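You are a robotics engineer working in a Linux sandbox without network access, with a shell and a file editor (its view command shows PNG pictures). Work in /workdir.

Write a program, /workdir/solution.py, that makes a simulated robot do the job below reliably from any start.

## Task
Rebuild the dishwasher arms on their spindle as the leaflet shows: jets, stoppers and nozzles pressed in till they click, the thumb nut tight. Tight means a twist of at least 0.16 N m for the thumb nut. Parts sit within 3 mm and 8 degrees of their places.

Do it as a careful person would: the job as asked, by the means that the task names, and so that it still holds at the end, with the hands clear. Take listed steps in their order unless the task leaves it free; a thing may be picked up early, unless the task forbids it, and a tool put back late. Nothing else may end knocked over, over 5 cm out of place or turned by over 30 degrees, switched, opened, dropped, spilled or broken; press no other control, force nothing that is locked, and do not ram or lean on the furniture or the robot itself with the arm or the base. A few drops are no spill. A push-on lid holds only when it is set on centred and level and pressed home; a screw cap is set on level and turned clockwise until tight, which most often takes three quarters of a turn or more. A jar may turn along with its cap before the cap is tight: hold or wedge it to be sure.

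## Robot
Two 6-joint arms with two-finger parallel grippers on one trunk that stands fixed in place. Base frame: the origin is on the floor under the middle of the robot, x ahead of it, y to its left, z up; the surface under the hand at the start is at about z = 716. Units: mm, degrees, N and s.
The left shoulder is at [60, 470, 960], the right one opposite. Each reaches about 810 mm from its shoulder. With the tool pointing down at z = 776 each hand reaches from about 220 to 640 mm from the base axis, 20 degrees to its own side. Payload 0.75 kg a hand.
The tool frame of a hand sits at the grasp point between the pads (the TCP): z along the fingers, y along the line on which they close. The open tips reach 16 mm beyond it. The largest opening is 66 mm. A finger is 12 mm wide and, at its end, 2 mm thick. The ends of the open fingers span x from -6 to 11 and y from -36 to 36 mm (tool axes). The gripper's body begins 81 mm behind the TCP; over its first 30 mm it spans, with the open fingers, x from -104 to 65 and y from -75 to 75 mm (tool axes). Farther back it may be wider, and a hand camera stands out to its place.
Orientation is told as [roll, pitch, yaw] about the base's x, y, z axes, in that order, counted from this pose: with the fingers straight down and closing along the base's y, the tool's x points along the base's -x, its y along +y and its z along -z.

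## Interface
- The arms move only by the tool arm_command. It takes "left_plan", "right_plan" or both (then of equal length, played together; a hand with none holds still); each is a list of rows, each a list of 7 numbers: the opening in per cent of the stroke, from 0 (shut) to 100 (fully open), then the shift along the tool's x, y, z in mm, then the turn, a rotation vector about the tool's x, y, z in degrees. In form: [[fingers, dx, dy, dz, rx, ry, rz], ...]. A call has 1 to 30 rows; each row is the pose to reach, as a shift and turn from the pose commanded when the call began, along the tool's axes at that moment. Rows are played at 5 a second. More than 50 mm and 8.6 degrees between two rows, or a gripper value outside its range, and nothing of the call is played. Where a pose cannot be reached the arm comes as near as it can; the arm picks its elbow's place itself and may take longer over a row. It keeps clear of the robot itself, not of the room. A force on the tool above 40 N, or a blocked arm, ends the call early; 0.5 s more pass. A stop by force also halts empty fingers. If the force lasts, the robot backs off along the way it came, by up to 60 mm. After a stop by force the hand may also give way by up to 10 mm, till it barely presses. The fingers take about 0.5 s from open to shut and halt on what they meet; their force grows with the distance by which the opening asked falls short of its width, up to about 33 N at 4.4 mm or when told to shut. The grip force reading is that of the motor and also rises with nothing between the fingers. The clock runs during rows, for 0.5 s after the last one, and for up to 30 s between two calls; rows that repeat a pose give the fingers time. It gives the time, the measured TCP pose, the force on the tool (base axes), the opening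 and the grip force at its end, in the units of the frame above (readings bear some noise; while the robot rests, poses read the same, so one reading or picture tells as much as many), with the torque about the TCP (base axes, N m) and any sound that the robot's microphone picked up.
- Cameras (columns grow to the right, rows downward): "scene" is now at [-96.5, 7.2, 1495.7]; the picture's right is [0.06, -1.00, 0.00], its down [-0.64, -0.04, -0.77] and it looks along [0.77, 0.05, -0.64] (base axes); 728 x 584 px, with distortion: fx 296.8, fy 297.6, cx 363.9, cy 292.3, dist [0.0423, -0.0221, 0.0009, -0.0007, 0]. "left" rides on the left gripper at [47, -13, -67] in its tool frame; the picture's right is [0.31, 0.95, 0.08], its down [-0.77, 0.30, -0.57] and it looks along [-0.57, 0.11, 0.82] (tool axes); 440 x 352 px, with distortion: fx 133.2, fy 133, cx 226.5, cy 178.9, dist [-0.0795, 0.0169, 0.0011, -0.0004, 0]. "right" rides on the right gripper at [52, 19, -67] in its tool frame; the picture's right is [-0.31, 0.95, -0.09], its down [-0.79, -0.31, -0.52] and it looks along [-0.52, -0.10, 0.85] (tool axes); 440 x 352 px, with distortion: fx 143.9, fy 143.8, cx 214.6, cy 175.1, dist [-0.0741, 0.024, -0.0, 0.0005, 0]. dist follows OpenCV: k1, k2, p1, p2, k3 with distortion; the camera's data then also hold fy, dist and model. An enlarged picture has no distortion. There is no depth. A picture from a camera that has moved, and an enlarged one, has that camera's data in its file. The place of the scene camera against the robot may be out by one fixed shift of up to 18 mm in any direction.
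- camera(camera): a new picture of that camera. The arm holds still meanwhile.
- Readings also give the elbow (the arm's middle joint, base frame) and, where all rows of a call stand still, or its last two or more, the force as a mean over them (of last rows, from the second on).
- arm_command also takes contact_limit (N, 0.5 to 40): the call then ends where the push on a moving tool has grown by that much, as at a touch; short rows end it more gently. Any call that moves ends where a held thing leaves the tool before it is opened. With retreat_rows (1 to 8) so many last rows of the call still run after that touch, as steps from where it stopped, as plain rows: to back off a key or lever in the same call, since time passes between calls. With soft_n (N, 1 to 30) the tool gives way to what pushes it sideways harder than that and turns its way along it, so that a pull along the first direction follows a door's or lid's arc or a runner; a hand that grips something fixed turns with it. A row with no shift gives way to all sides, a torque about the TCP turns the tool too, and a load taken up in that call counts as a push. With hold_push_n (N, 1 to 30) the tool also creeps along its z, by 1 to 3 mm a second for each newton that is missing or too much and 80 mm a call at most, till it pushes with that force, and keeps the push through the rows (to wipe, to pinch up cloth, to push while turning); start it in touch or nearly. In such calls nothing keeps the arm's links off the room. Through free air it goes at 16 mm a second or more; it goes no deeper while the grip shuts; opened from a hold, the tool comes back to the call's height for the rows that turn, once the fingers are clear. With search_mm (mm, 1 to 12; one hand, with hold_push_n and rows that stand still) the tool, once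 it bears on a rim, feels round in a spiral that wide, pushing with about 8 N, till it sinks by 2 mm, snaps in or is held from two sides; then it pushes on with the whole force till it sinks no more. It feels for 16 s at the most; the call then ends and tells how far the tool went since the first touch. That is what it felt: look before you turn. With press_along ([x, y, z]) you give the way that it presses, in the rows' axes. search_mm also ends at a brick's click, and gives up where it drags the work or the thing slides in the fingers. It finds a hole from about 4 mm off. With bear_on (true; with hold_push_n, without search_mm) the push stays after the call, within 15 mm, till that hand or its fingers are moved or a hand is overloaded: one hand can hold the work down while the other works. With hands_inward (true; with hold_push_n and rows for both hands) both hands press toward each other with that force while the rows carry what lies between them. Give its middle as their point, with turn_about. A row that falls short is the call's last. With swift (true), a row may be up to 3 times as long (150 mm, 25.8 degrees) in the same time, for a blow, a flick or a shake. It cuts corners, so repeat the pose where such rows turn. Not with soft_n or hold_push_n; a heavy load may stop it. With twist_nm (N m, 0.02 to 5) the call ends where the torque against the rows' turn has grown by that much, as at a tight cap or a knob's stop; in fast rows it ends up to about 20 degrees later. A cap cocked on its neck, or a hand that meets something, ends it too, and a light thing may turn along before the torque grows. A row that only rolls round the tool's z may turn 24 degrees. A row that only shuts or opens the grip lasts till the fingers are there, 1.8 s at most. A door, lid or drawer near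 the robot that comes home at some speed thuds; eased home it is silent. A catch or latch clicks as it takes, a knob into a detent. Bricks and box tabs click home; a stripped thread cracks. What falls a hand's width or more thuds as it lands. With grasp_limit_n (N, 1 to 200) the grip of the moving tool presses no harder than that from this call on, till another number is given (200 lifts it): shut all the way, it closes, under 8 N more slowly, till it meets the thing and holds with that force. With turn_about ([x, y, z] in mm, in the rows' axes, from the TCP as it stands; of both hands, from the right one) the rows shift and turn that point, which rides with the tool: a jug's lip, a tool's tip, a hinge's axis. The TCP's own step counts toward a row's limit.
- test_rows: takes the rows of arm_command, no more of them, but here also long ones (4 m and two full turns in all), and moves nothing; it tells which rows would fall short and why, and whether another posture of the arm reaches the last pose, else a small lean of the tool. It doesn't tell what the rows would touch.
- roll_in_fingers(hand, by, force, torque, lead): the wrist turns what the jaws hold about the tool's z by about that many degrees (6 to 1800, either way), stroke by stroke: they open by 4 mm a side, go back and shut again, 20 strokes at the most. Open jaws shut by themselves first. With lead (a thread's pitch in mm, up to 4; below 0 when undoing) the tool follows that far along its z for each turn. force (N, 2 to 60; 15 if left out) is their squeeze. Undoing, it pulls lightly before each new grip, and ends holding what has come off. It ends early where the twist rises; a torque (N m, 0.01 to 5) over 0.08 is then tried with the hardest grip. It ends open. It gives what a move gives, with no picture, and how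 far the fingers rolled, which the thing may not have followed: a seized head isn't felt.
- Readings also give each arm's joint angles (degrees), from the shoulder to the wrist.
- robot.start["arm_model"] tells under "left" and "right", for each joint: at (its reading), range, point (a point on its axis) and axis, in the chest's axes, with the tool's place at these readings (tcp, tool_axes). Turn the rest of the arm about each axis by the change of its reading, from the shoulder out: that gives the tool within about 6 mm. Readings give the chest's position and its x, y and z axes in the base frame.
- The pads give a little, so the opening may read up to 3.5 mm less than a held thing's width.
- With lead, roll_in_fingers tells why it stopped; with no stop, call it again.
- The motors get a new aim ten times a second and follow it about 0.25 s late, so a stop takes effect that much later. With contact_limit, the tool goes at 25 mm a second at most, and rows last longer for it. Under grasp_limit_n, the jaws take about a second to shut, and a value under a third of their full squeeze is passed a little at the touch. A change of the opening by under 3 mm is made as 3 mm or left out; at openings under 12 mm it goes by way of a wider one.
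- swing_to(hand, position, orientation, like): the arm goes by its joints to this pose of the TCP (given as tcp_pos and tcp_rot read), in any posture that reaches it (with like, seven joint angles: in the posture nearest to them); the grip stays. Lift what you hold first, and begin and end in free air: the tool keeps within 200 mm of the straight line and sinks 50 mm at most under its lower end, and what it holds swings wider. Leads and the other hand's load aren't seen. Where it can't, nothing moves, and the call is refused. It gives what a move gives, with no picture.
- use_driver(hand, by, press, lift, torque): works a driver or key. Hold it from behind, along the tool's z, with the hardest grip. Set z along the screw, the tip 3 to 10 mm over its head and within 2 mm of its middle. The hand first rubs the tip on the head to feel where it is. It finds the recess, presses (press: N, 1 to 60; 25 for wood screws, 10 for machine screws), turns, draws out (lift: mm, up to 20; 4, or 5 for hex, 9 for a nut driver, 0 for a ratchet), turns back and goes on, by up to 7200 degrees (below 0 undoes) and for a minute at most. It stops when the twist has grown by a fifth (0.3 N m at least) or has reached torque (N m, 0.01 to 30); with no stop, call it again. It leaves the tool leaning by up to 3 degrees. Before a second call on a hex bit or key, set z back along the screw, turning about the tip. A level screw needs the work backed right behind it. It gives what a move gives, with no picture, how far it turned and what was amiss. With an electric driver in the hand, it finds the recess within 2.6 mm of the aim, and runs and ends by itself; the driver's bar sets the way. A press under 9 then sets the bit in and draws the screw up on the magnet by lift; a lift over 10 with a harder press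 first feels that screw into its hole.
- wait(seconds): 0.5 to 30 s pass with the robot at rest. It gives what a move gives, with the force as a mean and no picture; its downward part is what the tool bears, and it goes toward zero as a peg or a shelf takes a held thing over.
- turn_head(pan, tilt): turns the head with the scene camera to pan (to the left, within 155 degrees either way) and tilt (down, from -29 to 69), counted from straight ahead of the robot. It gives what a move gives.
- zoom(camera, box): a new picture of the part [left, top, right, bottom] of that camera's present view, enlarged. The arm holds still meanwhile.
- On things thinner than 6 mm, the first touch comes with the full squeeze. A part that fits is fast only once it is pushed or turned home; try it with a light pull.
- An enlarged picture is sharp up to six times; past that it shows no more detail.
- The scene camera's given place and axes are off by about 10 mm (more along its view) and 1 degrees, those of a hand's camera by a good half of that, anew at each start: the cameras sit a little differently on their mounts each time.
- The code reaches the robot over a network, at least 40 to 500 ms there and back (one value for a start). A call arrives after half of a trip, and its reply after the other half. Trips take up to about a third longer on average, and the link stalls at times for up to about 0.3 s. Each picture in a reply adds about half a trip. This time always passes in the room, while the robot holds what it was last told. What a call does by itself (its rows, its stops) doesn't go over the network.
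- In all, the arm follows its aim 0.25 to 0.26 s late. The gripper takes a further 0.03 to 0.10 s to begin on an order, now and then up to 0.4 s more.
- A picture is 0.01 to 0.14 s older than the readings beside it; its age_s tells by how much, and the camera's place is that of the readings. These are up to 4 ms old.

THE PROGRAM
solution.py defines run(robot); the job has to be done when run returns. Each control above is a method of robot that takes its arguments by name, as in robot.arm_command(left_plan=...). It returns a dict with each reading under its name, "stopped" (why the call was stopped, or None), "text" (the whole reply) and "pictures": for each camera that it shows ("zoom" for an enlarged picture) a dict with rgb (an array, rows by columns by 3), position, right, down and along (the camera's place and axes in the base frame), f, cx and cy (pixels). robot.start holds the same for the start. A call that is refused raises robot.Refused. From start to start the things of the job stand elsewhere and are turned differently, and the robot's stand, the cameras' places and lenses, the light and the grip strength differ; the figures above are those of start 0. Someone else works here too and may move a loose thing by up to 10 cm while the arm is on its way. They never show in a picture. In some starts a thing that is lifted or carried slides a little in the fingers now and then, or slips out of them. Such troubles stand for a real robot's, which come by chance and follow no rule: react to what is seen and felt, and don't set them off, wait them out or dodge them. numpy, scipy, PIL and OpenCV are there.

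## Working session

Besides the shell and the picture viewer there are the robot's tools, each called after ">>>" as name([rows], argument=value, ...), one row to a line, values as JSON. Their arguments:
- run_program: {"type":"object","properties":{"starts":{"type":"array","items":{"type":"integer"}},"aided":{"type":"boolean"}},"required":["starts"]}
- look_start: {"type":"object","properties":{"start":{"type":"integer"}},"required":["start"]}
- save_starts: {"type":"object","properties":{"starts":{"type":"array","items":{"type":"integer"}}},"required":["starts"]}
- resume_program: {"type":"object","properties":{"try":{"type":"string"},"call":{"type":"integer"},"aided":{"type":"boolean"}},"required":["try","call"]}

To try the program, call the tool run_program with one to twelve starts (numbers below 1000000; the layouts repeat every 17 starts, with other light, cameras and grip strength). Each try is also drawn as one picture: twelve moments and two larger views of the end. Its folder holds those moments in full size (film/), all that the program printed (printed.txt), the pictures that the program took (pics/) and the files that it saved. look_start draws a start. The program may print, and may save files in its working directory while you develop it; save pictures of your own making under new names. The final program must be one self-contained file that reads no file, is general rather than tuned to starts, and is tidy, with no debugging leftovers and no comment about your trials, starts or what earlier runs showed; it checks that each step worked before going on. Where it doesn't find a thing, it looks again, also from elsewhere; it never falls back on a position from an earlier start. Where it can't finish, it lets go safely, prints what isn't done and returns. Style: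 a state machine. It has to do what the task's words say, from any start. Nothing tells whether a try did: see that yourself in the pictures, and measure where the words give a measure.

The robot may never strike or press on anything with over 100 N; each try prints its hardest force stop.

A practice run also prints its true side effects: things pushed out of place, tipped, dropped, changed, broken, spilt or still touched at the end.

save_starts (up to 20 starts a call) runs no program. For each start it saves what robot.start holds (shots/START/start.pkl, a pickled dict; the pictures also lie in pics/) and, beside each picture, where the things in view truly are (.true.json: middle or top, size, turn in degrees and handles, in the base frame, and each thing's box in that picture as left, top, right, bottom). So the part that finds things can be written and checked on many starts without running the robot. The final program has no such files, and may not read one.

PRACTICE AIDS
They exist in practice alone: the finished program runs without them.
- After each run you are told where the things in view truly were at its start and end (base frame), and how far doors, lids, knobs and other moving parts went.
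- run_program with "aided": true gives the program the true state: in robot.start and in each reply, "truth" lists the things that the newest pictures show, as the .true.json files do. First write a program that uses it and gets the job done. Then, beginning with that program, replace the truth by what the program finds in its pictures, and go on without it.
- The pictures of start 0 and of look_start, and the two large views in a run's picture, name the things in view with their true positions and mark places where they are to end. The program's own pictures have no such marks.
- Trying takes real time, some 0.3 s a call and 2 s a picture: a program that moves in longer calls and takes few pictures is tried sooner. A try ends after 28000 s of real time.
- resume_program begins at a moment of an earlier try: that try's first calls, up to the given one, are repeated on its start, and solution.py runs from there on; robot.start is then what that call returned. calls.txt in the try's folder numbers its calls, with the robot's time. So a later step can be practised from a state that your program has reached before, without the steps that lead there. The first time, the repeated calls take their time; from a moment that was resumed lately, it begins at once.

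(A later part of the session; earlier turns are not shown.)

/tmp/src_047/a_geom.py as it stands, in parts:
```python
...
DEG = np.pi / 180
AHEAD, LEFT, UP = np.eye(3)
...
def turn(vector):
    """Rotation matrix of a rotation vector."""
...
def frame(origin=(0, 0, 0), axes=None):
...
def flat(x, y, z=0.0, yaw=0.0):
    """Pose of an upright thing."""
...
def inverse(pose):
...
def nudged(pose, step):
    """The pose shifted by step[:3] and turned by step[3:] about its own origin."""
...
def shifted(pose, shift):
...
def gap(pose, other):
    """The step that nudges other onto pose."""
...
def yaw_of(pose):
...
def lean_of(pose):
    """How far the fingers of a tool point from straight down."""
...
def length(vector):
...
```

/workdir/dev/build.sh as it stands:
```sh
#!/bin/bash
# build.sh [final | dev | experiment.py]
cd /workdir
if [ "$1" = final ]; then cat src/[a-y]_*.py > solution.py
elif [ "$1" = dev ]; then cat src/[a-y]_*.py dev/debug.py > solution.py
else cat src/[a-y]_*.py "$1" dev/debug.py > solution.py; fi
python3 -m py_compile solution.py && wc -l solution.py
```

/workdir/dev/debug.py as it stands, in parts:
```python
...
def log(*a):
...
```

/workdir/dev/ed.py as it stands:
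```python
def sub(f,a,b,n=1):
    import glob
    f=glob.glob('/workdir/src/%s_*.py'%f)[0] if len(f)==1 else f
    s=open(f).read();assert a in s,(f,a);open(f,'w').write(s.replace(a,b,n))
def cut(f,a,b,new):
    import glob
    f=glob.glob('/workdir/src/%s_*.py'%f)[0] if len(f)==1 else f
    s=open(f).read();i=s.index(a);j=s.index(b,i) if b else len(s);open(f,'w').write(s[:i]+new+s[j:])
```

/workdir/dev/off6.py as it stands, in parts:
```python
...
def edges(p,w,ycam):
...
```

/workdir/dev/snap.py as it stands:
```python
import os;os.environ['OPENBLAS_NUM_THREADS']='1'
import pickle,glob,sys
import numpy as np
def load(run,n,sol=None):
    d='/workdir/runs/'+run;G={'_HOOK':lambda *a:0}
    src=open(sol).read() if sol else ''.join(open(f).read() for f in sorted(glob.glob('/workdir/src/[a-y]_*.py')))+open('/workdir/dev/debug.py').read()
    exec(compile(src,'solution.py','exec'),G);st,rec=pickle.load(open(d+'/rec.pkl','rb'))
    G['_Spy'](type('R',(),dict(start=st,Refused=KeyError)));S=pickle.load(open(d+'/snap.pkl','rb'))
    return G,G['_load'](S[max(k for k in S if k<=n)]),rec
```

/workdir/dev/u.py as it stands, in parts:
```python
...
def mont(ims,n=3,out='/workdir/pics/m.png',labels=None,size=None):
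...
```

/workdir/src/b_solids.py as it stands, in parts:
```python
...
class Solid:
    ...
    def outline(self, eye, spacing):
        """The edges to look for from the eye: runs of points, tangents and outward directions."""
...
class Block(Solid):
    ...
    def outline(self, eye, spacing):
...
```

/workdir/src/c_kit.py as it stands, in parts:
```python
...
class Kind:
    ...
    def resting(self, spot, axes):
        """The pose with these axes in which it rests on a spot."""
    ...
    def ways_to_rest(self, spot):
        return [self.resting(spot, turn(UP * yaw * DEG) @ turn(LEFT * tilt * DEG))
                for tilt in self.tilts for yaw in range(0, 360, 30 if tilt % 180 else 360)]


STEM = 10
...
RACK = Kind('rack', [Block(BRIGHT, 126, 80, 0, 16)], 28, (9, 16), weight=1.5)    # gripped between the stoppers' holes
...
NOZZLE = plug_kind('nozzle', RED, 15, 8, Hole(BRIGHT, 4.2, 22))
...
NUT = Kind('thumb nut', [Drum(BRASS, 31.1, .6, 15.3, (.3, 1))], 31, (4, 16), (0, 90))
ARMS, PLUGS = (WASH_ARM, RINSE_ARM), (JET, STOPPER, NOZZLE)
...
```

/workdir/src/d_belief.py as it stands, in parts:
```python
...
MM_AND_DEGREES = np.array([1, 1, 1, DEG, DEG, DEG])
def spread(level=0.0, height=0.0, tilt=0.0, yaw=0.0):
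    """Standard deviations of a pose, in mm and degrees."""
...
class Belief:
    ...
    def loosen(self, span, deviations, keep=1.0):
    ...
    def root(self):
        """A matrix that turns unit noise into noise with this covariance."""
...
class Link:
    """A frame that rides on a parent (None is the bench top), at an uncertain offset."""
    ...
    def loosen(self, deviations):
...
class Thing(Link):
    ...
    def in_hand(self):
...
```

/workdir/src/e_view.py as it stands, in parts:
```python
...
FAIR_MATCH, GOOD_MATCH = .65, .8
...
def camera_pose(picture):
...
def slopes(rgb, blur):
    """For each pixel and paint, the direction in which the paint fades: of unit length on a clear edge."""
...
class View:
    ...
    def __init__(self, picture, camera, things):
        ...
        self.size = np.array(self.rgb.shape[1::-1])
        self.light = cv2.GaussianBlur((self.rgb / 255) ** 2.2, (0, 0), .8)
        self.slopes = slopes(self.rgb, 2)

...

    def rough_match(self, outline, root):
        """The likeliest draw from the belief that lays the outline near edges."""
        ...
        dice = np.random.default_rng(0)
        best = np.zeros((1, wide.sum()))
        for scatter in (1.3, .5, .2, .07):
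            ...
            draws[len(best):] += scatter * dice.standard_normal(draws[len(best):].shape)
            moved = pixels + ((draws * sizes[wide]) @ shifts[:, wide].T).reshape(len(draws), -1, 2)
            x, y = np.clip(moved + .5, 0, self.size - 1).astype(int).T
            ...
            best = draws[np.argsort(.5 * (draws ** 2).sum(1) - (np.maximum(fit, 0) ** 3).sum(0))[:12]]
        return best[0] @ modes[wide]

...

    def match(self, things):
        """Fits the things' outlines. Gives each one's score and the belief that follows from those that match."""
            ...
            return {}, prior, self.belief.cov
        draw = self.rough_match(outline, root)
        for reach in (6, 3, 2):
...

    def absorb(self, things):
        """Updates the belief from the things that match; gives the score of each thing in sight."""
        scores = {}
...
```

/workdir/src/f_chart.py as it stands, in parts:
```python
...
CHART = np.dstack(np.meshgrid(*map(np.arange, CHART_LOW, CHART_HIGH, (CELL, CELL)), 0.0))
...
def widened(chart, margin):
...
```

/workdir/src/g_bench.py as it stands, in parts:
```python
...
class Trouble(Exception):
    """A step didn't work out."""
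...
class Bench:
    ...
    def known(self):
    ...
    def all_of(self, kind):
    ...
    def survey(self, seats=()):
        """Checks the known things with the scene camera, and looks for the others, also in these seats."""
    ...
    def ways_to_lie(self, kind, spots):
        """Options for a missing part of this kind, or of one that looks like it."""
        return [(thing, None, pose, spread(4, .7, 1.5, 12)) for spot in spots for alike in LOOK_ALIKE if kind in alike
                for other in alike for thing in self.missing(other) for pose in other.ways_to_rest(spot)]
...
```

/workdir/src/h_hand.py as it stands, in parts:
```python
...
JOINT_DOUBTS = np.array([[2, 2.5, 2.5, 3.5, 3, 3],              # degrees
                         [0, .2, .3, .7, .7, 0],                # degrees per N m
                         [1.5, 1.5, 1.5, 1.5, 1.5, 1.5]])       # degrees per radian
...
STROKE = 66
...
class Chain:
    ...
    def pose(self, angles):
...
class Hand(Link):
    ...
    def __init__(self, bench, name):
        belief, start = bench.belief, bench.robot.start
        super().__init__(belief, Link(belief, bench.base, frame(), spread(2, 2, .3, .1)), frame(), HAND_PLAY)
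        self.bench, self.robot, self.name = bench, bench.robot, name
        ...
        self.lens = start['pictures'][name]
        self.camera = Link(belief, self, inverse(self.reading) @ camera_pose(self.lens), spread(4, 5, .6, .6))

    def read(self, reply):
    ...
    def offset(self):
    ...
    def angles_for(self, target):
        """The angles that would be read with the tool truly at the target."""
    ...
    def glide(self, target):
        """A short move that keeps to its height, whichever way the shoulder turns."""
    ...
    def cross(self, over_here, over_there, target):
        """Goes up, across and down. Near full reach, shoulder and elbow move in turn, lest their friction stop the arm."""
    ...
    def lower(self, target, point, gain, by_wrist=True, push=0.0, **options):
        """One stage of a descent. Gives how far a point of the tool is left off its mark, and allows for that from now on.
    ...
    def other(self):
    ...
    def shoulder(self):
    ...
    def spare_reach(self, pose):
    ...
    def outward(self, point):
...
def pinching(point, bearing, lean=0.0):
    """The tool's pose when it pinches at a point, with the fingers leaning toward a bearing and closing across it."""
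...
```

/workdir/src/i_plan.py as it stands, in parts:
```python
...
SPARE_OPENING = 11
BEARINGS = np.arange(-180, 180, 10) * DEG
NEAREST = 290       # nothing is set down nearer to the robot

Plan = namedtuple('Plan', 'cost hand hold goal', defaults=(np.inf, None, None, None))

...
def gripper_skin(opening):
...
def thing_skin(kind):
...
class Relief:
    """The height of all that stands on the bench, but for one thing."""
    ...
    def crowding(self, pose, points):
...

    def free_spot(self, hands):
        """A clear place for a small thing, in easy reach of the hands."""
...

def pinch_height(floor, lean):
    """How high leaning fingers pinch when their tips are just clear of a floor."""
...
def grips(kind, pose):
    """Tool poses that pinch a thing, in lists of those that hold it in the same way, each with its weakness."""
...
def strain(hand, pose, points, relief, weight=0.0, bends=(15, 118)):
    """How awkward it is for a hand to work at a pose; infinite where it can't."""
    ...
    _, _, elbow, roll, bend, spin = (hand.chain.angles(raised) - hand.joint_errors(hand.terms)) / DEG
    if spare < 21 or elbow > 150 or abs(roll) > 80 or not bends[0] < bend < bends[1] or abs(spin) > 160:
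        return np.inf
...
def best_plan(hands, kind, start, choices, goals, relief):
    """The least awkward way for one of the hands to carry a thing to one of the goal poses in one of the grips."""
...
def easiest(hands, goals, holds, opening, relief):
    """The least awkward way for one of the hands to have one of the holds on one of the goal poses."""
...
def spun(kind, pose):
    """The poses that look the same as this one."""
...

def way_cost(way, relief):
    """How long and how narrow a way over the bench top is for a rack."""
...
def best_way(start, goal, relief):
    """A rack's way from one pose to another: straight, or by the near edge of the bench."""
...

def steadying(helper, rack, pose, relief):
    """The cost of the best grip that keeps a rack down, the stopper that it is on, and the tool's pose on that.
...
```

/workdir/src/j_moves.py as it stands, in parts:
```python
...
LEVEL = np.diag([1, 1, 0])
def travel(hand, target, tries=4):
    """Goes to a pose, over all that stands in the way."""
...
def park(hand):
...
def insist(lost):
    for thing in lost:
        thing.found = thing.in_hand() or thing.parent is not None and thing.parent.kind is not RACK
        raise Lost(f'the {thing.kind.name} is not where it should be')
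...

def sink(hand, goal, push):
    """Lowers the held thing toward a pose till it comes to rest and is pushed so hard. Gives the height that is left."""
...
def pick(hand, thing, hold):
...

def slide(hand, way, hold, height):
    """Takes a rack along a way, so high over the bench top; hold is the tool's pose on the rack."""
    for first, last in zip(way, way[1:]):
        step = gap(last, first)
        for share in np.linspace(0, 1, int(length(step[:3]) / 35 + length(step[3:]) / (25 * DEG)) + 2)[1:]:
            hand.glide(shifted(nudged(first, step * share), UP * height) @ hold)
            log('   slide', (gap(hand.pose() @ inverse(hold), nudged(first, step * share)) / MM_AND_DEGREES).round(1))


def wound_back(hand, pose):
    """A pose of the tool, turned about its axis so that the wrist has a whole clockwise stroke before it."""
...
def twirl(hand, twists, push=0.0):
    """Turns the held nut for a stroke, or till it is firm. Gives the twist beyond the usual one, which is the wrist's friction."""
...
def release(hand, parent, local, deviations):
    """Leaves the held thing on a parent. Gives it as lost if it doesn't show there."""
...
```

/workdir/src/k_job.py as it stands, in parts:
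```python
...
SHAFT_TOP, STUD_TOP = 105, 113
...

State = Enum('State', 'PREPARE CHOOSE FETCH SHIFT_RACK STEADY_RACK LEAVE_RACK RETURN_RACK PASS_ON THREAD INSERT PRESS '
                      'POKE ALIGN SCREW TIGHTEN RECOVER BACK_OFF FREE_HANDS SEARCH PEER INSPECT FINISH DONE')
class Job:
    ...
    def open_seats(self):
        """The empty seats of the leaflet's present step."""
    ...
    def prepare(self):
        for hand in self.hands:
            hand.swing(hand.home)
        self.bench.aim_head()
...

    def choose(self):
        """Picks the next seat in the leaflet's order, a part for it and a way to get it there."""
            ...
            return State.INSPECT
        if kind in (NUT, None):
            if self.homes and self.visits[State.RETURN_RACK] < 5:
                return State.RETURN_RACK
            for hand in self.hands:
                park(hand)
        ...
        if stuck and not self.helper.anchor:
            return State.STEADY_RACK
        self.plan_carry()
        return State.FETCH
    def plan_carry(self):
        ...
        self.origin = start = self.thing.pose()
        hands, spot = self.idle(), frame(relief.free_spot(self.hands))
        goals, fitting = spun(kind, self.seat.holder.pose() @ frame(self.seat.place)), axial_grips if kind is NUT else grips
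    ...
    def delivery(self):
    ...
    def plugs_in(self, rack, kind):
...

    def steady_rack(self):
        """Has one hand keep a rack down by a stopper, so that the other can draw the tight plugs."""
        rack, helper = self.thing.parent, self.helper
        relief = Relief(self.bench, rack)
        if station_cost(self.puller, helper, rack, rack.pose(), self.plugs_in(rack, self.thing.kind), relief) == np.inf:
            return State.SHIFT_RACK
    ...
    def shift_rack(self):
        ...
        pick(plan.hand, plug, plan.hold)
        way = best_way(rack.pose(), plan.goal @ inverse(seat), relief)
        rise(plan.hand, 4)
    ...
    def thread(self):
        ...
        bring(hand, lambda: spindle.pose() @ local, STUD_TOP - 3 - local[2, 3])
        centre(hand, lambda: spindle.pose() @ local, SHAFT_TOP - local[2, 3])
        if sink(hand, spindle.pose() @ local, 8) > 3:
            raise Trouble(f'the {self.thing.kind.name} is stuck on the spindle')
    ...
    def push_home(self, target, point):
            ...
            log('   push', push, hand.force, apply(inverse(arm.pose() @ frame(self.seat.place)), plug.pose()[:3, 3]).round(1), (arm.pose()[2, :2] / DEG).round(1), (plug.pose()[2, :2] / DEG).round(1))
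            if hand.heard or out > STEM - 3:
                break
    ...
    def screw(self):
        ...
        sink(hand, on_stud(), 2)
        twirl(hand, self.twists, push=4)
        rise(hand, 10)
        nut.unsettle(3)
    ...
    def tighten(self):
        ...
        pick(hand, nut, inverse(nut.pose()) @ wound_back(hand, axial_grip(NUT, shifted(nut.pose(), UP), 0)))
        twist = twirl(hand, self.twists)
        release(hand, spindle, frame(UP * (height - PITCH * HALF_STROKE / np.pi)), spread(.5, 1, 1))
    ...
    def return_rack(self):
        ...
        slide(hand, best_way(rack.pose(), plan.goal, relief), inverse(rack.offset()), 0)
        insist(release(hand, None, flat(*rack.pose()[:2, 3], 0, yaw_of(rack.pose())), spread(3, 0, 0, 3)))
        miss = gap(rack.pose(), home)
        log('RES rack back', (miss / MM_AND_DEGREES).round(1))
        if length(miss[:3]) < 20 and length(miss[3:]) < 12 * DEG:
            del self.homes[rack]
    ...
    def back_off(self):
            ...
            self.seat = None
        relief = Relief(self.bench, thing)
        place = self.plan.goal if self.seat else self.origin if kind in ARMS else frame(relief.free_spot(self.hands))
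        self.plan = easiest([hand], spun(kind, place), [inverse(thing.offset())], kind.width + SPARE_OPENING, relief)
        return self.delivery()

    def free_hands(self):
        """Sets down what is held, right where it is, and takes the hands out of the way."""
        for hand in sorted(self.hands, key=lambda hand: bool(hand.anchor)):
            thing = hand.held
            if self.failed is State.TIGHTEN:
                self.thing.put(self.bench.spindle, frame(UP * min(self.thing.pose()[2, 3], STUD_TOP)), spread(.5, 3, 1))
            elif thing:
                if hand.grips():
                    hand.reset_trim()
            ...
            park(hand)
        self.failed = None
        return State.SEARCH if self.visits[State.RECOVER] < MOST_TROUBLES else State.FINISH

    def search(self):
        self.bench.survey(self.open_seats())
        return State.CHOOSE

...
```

```bash
cd /workdir/dev; grep -h " push 12 " ../runs/051_*/log.txt | sed 's/.*push 12 \[[^]]*\] \[\([^]]*\)\].*/\1/' | awk '{print int($3+10.5)-10}' | sort -n | uniq -c | tr '\n' ' '; grep -h "pressed" ../runs/051_*/log.txt | awk '{print $4, $6}' | sort -n | uniq -c | tr '\n' ' '; python3 - <<'E'
from snap import *
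G,job,rec=load('051_start15',1653);globals().update(G)
print(job.robot.start['arm_model']['right']['range'],rec[1485][2]['right_joint angles'])
rack,(home,web)=next(iter(job.homes.items()));relief=Relief(job.bench,rack);pts=gripper_skin(39)
print(rack.pose()[:3,3],yaw_of(rack.pose())/DEG,home[:3,3],yaw_of(home)/DEG,web)
for h in job.hands:
  for b in (0,np.pi):
    for P in rack.pose(),home:
        g=P@pinching(web+UP*pinch_height(9,0),b)
        print(h.name,round(b),g[:3,3],round(strain(h,g,pts,relief,1.5),1),relief.crowding(g,pts),round(h.spare_reach(shifted(g,UP*45))),(h.angles_for(g)/DEG).round())
print(job.bench.spindle.pose()[:3,3])
E
grep "slide" ../runs/051_start{15,7,12}/log.txt | awk -F'[][]' '$2>1200{print $4}' | awk '{printf "%d,%d,%d ", $1,$2,$3}'
```

```text
      3 -1      14 0      24 1      18 2       5 4      11 5       5 6       2 7       1 8       1 9       2 8 snap       3 12       18 12 snap      16 16 snap      22 20 snap      12 24 snap       9 28 snap       1 31        3 31 snap [[-175.0, 175.0], [-104.0, 70.0], [0.0, 0.0], [2.0, 178.0], [-175.0, 175.0], [-105.0, 126.0], [-175.0, 175.0]] [48.9, 68.9, 0.0, 44.8, 48.5, 98.6, -122.9]
[ 389.31 -225.63    0.  ] -101.6653356240847 [ 425.97 -387.74   -0.  ] -171.048799715133 [-45.   0.   0.]
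right 0 [ 397.9  -184.01   26.3 ] 9.2 3 183 [ 43. -43.  92.   0.  41. 150.]
right 0 [ 467.95 -381.13   26.3 ] inf inf 221 [  13.  -48.  101.    1.   36. -171.]
right 3 [ 398.91 -179.11   26.3 ] inf inf 179 [ 43. -43.  91.   1.  41. -30.]
right 3 [ 472.89 -380.35   26.3 ] inf inf 216 [ 13. -47. 100.   1.  36.   9.]
left 0 [ 397.9  -184.01   26.3 ] inf 3 -116 [-63. -10.  23.  -3.  79.  39.]
left 0 [ 467.95 -381.13   26.3 ] inf inf -323 [-65. -11.  23.  -3.  79. 107.]
left 3 [ 398.91 -179.11   26.3 ] inf inf -112 [ -63.  -10.   23.   -3.   79. -140.]
left 3 [ 472.89 -380.35   26.3 ] inf inf -325 [-65. -11.  23.  -3.  79. -72.]
[ 493.8  -162.22    0.  ]
0,3,3 0,2,3 0,3,3 1,4,4 2,4,3 0,-3,0 0,-4,0 0,-4,0 0,-3,0 0,-3,0 0,-3,0 0,-4,4 1,-5,5 1,-5,5 2,-5,5 2,3,3 2,3,3 2,3,3 2,4,2 2,4,3 3,3,3 3,3,3 3,3,3 3,3,2 4,2,3 4,3,2 5,2,2 -3,0,0 -3,0,0 -2,0,0 -2,1,0 -2,1,0 
```

```bash
cd /workdir/dev; python3 - <<'E'
from snap import *
from u import *
ims=[]
for run,n in(('051_start15',100),('051_start15',1600),('051_start15',1653),('051_start9',1400)):
    G,job,rec=load(run,n);globals().update(G);h=Relief(job.bench).heights;c=job.bench.clutter
    ims.append(np.dstack([np.sqrt(h)*20,np.sqrt(h*(c==0))*20,job.bench.foreign*150]).clip(0,255).astype(np.uint8).transpose(1,0,2)[::-1,::-1])
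print(job.puller.joints,job.puller.angles/DEG)
mont(ims,2,size=(456,288))
E
```

```text
[-4.7, 27.0, 0.0, 110.8, -6.2, 20.2, 18.4] [ -4.69 -51.76  99.5   -6.22  20.2   18.56]
```

View /workdir/pics/m.png

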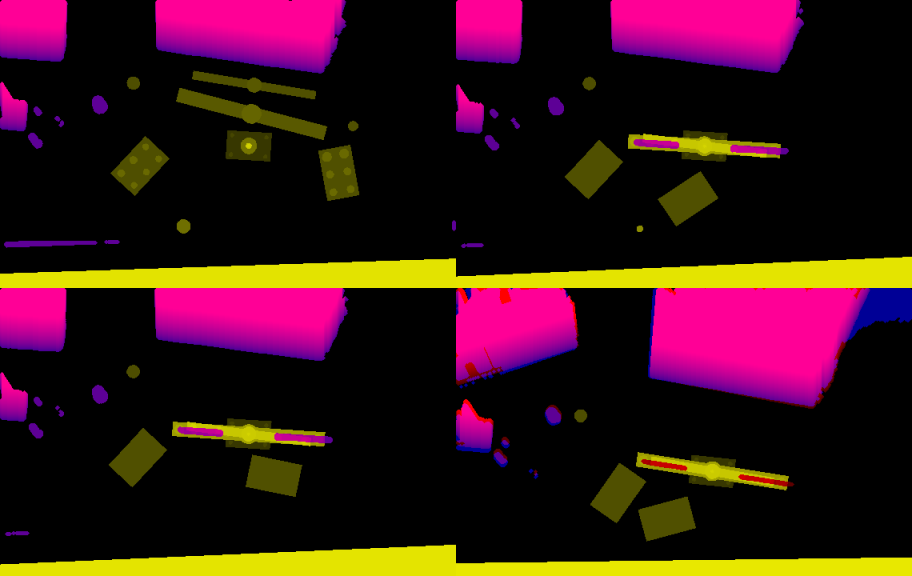

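```bash
cd /workdir/dev; cp -r ../src /tmp/src_051; python3 - <<'E'
from ed import *
# fitting
sub('e',"self.slopes = slopes(self.rgb, 2)","self.slopes = [slope.astype(np.float16) for slope in slopes(self.rgb, 2)]")
cut('e',"    def rough_match(","        best = np.zeros((1, wide.sum()))",'''    def rough_match(self, outline, root, seed):
        """The likeliest draw from the belief that lays the outline near edges."""
        pixels, normals, paints, _, flow = (values[::len(outline.pixels) // 300 + 1] for values in outline)
        flow = flow.reshape(2 * len(pixels), -1) @ root
        modes = np.linalg.eigh(flow.T @ flow)[1]
        shifts = flow @ modes
        wide = np.abs(shifts).max(0) > 1.5
        if not wide.any():
            return np.zeros(root.shape[1])
        dice = np.random.default_rng(seed)
''')
sub('e',"((draws * sizes[wide]) @ shifts[:, wide].T)","(draws @ shifts[:, wide].T)")
sub('e',"return best[0] @ modes[wide]","return modes[:, wide] @ best[0]")
sub('e',"def match(self, things):","def match(self, things, seed=0):")
sub('e',"self.rough_match(outline, root)","self.rough_match(outline, root, seed)")
sub('e',"    def absorb(self, things):",'''    def lock_on(self, things):
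        """Updates a belief that may be far out from the best of many fits, if the things match in that one as a whole."""
        scores, mean, cov = max((self.match(things, seed) for seed in range(16)), key=lambda fit: sum(fit[0].values()))
        log('RES lock', len(scores), round(np.mean(list(scores.values()) or 0), 2))
        if sum(scores.values()) > FAIR_MATCH * len(scores):
            self.belief.mean, self.belief.cov = mean, cov

    def absorb(self, things):''')
sub('g',"""        return [(thing, None, pose, spread(4, .7, 1.5, 12))""","""        return [(thing, None, pose, spread(4, .7, 1.5, 12))""")
sub('c',"""        return [self.resting(spot, turn(UP * yaw * DEG) @ turn(LEFT * tilt * DEG))
                for tilt in self.tilts for yaw in range(0, 360, 30 if tilt % 180 else 360)]
""","""        in_a_hole = [frame(spot - UP * STEM)] * int(self in PLUGS and spot[2] > STEM)
        return in_a_hole + [self.resting(spot, turn(UP * yaw * DEG) @ turn(LEFT * tilt * DEG))
                            for tilt in self.tilts for yaw in range(0, 360, 30 if tilt % 180 else 360)]
""")
# calibration
sub('h',"Link(belief, bench.base, frame(), spread(2, 2, .3, .1)), frame()","Link(belief, bench.base), frame()")
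sub('h',"@ camera_pose(self.lens), spread(4, 5, .6, .6))\n","""@ camera_pose(self.lens))
        self.doubt()

    def doubt(self):
        \"\"\"Forgets what has been learnt of the arm's errors.\"\"\"
        for span, deviations in ((self.parent.span, spread(2, 2, .3, .1)), (self.errors, JOINT_DOUBTS.ravel()),
                                 (self.camera.span, spread(4, 5, .6, .6))):
            self.belief.loosen(span, deviations, keep=0)
""")
cut('k',"        for hand in self.hands:\n            spot = min((rack.pose()","    def choose(self):",'''        return State.CALIBRATE

    def calibrate(self):
        """Has each hand learn its errors from a few looks at the nearest rack."""
        spots, relief = [rack.pose()[:3, 3] for rack in self.bench.all_of(RACK)], Relief(self.bench)
        for hand in self.hands if spots else ():
            spot = min(spots, key=lambda spot: length(spot - hand.shoulder()))
            hand.doubt()
            for height, lean, swing, hand.opening in (130, 10, 0, 60), (100, 0, 0, 50), (70, 20, 35, 35), (60, 0, -35, 45):
                pose = pinching(spot + UP * height, hand.outward(spot) + swing * DEG, lean * DEG)
                pose = shifted(pose, turn(UP * hand.outward(spot))[:, 0] * (60 - height))
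                if relief.crowding(pose, gripper_skin(STROKE)) == 0:
                    travel(hand, pose)
                    view = hand.view()
                    view.absorb(list(hand.fingers.values()))
                    view.lock_on(self.bench.known())
            park(hand)
        return State.CHOOSE

''')
sub('k',"'PREPARE CHOOSE FETCH SHIFT_RACK","'PREPARE CHOOSE CALIBRATE FETCH SHIFT_RACK")
sub('k',"""        self.bench.survey(self.open_seats())
        return State.CHOOSE""","""        self.bench.survey(self.open_seats())
        return State.CHOOSE if self.visits[State.SEARCH] % 3 else State.CALIBRATE""")
# shoulder limit
sub('i',"    if spare < 21 or elbow > 150","    shoulder = hand.angles_for(pose)[1] / DEG\n    if spare < 21 or shoulder > -12 or elbow > 150")
# rub
sub('j',"def sink(hand, goal, push):",'''def rub_in(hand, goal, rim):
    """Rubs the held thing on a rim, so high over its goal, in a growing spiral till it drops past."""
    thing = hand.held
    target = shifted(goal, UP * (rim - 4)) @ inverse(thing.offset())
    for angle in np.arange(0, 1440, 45) * DEG:
        aside = turn(UP * angle)[:, 0] * angle / 8
        hand.lower(nudged(target, np.r_[aside, np.cross(target[:3, 2], aside) / hand.chain.hand]), thing.offset()[:3, 3], .2 * LEVEL)
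        if (thing.pose() - goal)[2, 3] < rim - 1.5:
            break
    log('RES rubbed', round(angle / DEG), (thing.pose() - goal)[:3, 3] - UP * rim)


def sink(hand, goal, push):''')
sub('k',"SHAFT_TOP - local[2, 3])\n","SHAFT_TOP + 2.3 - local[2, 3])\n        rub_in(hand, spindle.pose() @ local, SHAFT_TOP - local[2, 3])\n")
sub('k',"out > STEM - 3","out > STEM - 2",2)
# nut
sub('j',"thing.in_hand() or thing.parent is not None and thing.parent.kind is not RACK","thing.in_hand() or thing.kind in ARMS and thing.parent is not None")
cut('k',"            if self.failed is State.TIGHTEN:","                if hand.grips():","            if thing:\n")
sub('k',"        self.failed = None\n        return State.SEARCH","        return State.SEARCH")
sub('k',"        twirl(hand, self.twists, push=4)\n","        with suppress(Halted):\n            twirl(hand, self.twists, push=4)\n")
sub('k',"twist = twirl(hand, self.twists)","twist = twirl(hand, self.twists, push=3 * (height > STUD_TOP - 2))")
# back off
cut('k',"        relief = Relief(self.bench, thing)\n        place = self.plan.goal if self.seat","    def free_hands",'''        relief = Relief(self.bench, thing)
        spot = relief.free_spot(*(hand.shoulder() for hand in self.hands))
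        places = [self.origin] if kind in ARMS else [frame(spot), kind.resting(spot + UP * 3, thing.pose()[:3, :3])]
        for self.seat, place in [(self.seat, self.plan.goal)] * bool(self.seat) + [(None, place) for place in places]:
            with suppress(Trouble):
                self.plan = easiest([hand], spun(kind, place), [inverse(thing.offset())], kind.width + SPARE_OPENING, relief)
                return self.delivery()
        raise Trouble(f'the {kind.name} sits askew in the fingers')

''')
cut('i',"    def free_spot(self, hands):","def pinch_height",'''    def free_spot(self, *near):
        """A clear place for a small thing, as close as can be to all of these points."""
        spots = CHART[(CHART[..., 0] >= NEAREST) & (widened(self.heights, 50) == 0)]
        return spots[np.max([np.linalg.norm(spots - point, axis=1) for point in near], 0).argmin()]


''')
sub('k',"frame(relief.free_spot(self.hands))","frame(relief.free_spot(*(hand.shoulder() for hand in self.hands)))")
# racks
sub('i',"NEAREST = 290       # nothing is set down nearer to the robot\n","NEAREST = 290                                           # nothing is set down nearer to the robot\nSIDINGS = np.array([(320, -570, 0), (320, 370, 0)])     # out of the way of the work\n")
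sub('k',"                return State.STEADY_RACK\n" if False else "            return State.STEADY_RACK\n","            return State.CLEAR_RACK\n")
sub('k',"FETCH SHIFT_RACK","FETCH CLEAR_RACK SHIFT_RACK")
sub('k',"    def steady_rack(self):",'''    def clear_rack(self):
        """Stands the light nozzles aside before their rack is worked on, lest they be shaken out."""
        rack = self.thing.parent
        for nozzle in self.plugs_in(rack, NOZZLE) * ((rack, NOZZLE) not in self.tight):
            relief, start = Relief(self.bench, nozzle), nozzle.pose()
            spot = relief.free_spot(min(SIDINGS, key=lambda siding: length(siding - start[:3, 3])))
            self.plan = best_plan(self.hands, NOZZLE, start, grips(NOZZLE, start), spun(NOZZLE, frame(spot)), relief)
            log('RES clear', round(self.plan.cost, 1), spot)
            if self.plan.hand:
                self.thing, self.seat = nozzle, None
                return State.FETCH
        return State.STEADY_RACK

    def steady_rack(self):''')
sub('k',"""        if kind in (NUT, None):
            if self.homes and self.visits[State.RETURN_RACK] < 5:
                return State.RETURN_RACK
""","""        if self.homes and kind not in PLUGS and self.visits[State.RETURN_RACK] < 3:
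            return State.RETURN_RACK
        if kind in (NUT, None):
""")
cut('i',"def way_cost(","def steadying(",'''def steps_along(*corners):
    """Poses in small steps along a way."""
    poses = [corners[0]]
    for first, last in zip(corners, corners[1:]):
        step = gap(last, first)
        poses += [nudged(first, step * share) for share in np.linspace(0, 1, int(length(step[:3]) / 35 + length(step[3:]) / (25 * DEG)) + 2)[1:]]
    return poses


def ways(start, goal, relief):
    """A rack's ways from one pose to another, straight or by the near edge of the bench: the shortest and widest first."""
    options, step, points = [steps_along(start, goal)], gap(goal, start), thing_skin(RACK) + UP
    for share, turned in itertools.product((0, .2, .5, .8, 1), (0, .5, 1)):
        between = nudged(start, step * np.repeat((share, turned), 3))
        options.append(steps_along(start, shifted(between, AHEAD * (NEAREST - between[0, 3])), goal))
    return sorted(options, key=lambda way: sum(1 + min(relief.crowding(pose, points), 50) for pose in way))


def homeward(hands, start, home, holds, relief):
    """The hand, the hold and the way that get a rack to its home, or else nearest to it."""
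    points, options = gripper_skin(RACK.width + SPARE_OPENING), []
    for goal in home, shifted(home, -AHEAD * 22), shifted(home, LEFT * np.copysign(22, home[1, 3] - start[1, 3])):
        for (rank, way), hand, hold in itertools.product(enumerate(ways(start, goal, relief)[:5]), hands, holds):
            costs = list(itertools.takewhile(np.isfinite, (strain(hand, pose @ hold, points, relief) for pose in way)))
            if len(costs) > 1:
                left = length(gap(way[len(costs) - 1], home) / MM_AND_DEGREES)
                options.append((left / 5 + rank / 2 + max(costs), hand, hold, way[:len(costs)]))
    if not options:
        raise Trouble('the rack is out of reach')
    return min(options, key=lambda option: option[0])[1:]


''')
cut('j',"def slide(hand","def wound_back",'''def slide(hand, way, hold, height):
    """Takes a rack along a way, so high over the bench top; hold is the tool's pose on the rack."""
    for pose in way[1:]:
        hand.glide(shifted(pose, UP * height) @ hold)
        log('   slide', (gap(hand.pose() @ inverse(hold), pose) / MM_AND_DEGREES).round(1))


''')
sub('k',"way = best_way(rack.pose(), plan.goal @ inverse(seat), relief)","way = ways(rack.pose(), plan.goal @ inverse(seat), relief)[0]")
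cut('k',"        relief = Relief(self.bench, rack)\n        choices = [(0, [rack.pose() @ pinching(web","        insist(release(hand, None, flat(*rack.pose()",'''        holds = [pinching(web + UP * pinch_height(RACK.grip[0], lean * DEG), bearing, lean * DEG)
                 for bearing in (0, np.pi) for lean in (0, 15)]
        hand, hold, way = homeward(self.hands, rack.pose(), home, holds, Relief(self.bench, rack))
        park(hand.other())
        pick(hand, rack, hold)
        slide(hand, way, inverse(rack.offset()), 0)
''')
sub('k',"length(miss[:3]) < 20 and","length(miss[:3]) < 33 and")
E
./build.sh dev; python3 - <<'E'
import pickle,numpy as np
from snap import *
G,job,rec=load('051_start15',1463);globals().update(G)
h=job.puller
for n in (1485,1400,800):h.read(rec[n][2]) if 'right_tcp_pos' in rec[n][2] else h.read(rec[n+1][2]);print(h.joints,h.angles/DEG)
import time
for run in '051_start15','051_start7','051_start3','051_start4','051_start12','051_start9':
  import re
  n=int(re.search(r'\[(\d+)\] PLAN spacer',open('/workdir/runs/%s/log.txt'%run).read())[1])
  G,job,rec=load(run,n);globals().update(G);rack,(home,web)=next(iter(job.homes.items()));t0=time.time()
  holds = [pinching(web + UP * pinch_height(9, lean * DEG), bearing, lean * DEG) for bearing in (0, np.pi) for lean in (0, 15)]
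  hand,hold,way=homeward(job.hands,rack.pose(),home,holds,Relief(job.bench,rack));print(run,hand.name,round(lean_of(hold)/DEG),len(way),(gap(way[-1],home)/MM_AND_DEGREES).round(),round(time.time()-t0))
E
```

```text
2252 solution.py
[48.9, 68.9, 0.0, 44.8, 48.5, 98.6, -122.9] [  48.82   -9.72   33.29   48.49   98.83 -122.8 ]
[43.6, 48.7, 0.0, 54.2, -2.0, 73.4, 6.1] [ 43.61 -30.12  43.01  -1.97  73.29   6.17]
[17.6, 25.0, 0.0, 105.8, 4.8, 47.5, -33.6] [ 17.58 -53.8   94.62   4.91  47.45 -33.65]
<function run at 0x7f282c6d53a0> right 15 16 [-22.   0.   0.  -0.  -0.   0.] 1
<function run at 0x7f282fd0f600> left 15 10 [ 0.  0.  0.  0.  0. -0.] 0
<function run at 0x7f282d38d440> right 0 14 [ 0.  0.  0. -0. -0. -0.] 1
<function run at 0x7f282fd076a0> right 0 18 [ 0.  0.  0. -0. -0.  0.] 1
<function run at 0x7f282c781940> right 0 20 [ 0.  0.  0.  0.  0. -0.] 1
<function run at 0x7f282edfb420> right 0 19 [ 0.  0.  0.  0.  0. -0.] 1
```

```bash
cd /workdir && ls && ls src dev && wc -l src/* solution.py && cat dev/build.sh
```

```text
__pycache__
dev
pics
runs
shots
solution.py
src
start0
dev:
aim.py
an1.py
an2.py
base0.py
build.sh
crop.py
data.py
debug.py
ed.py
jd.py
jd2.py
kin0.py
lg
lib.py
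mont.py
off.py
off1.py
off2.py
off3.py
off4.py
off5.py
off6.py
ortho0.py
ov
pic.py
pr.py
pre1.py
replay.py
resume.sh
rp.py
sm
snap.py
st.py
st2.py
st3.py
stray.py
t1.py
t10.py
t11.py
t12.py
t13.py
t14.py
t15.py
t16.py
t17.py
t2.py
t3.py
t4.py
t5.py
t6.py
t7.py
t8.py
t9.py
tr.py
u.py
variant.py
x1.py
x10.py
x11.py
x12.py
x13.py
x14.py
x15.py
x16.py
x17.py
x18.py
x19.py
x2.py
x20.py
x21.py
x22.py
x3.py
x4.py
x5.py
x6.py
x7.py
x8.py
x9.py
xv.py

src:
a_geom.py
b_solids.py
c_kit.py
d_belief.py
e_view.py
f_chart.py
g_bench.py
h_hand.py
i_plan.py
j_moves.py
k_job.py
    87 src/a_geom.py
   175 src/b_solids.py
    79 src/c_kit.py
   118 src/d_belief.py
   176 src/e_view.py
   111 src/f_chart.py
   199 src/g_bench.py
   276 src/h_hand.py
   217 src/i_plan.py
   264 src/j_moves.py
   478 src/k_job.py
  2252 solution.py
  4432 total
#!/bin/bash
# build.sh [final | dev | experiment.py]
cd /workdir
if [ "$1" = final ]; then cat src/[a-y]_*.py > solution.py
elif [ "$1" = dev ]; then cat src/[a-y]_*.py dev/debug.py > solution.py
else cat src/[a-y]_*.py "$1" dev/debug.py > solution.py; fi
python3 -m py_compile solution.py && wc -l solution.py
```

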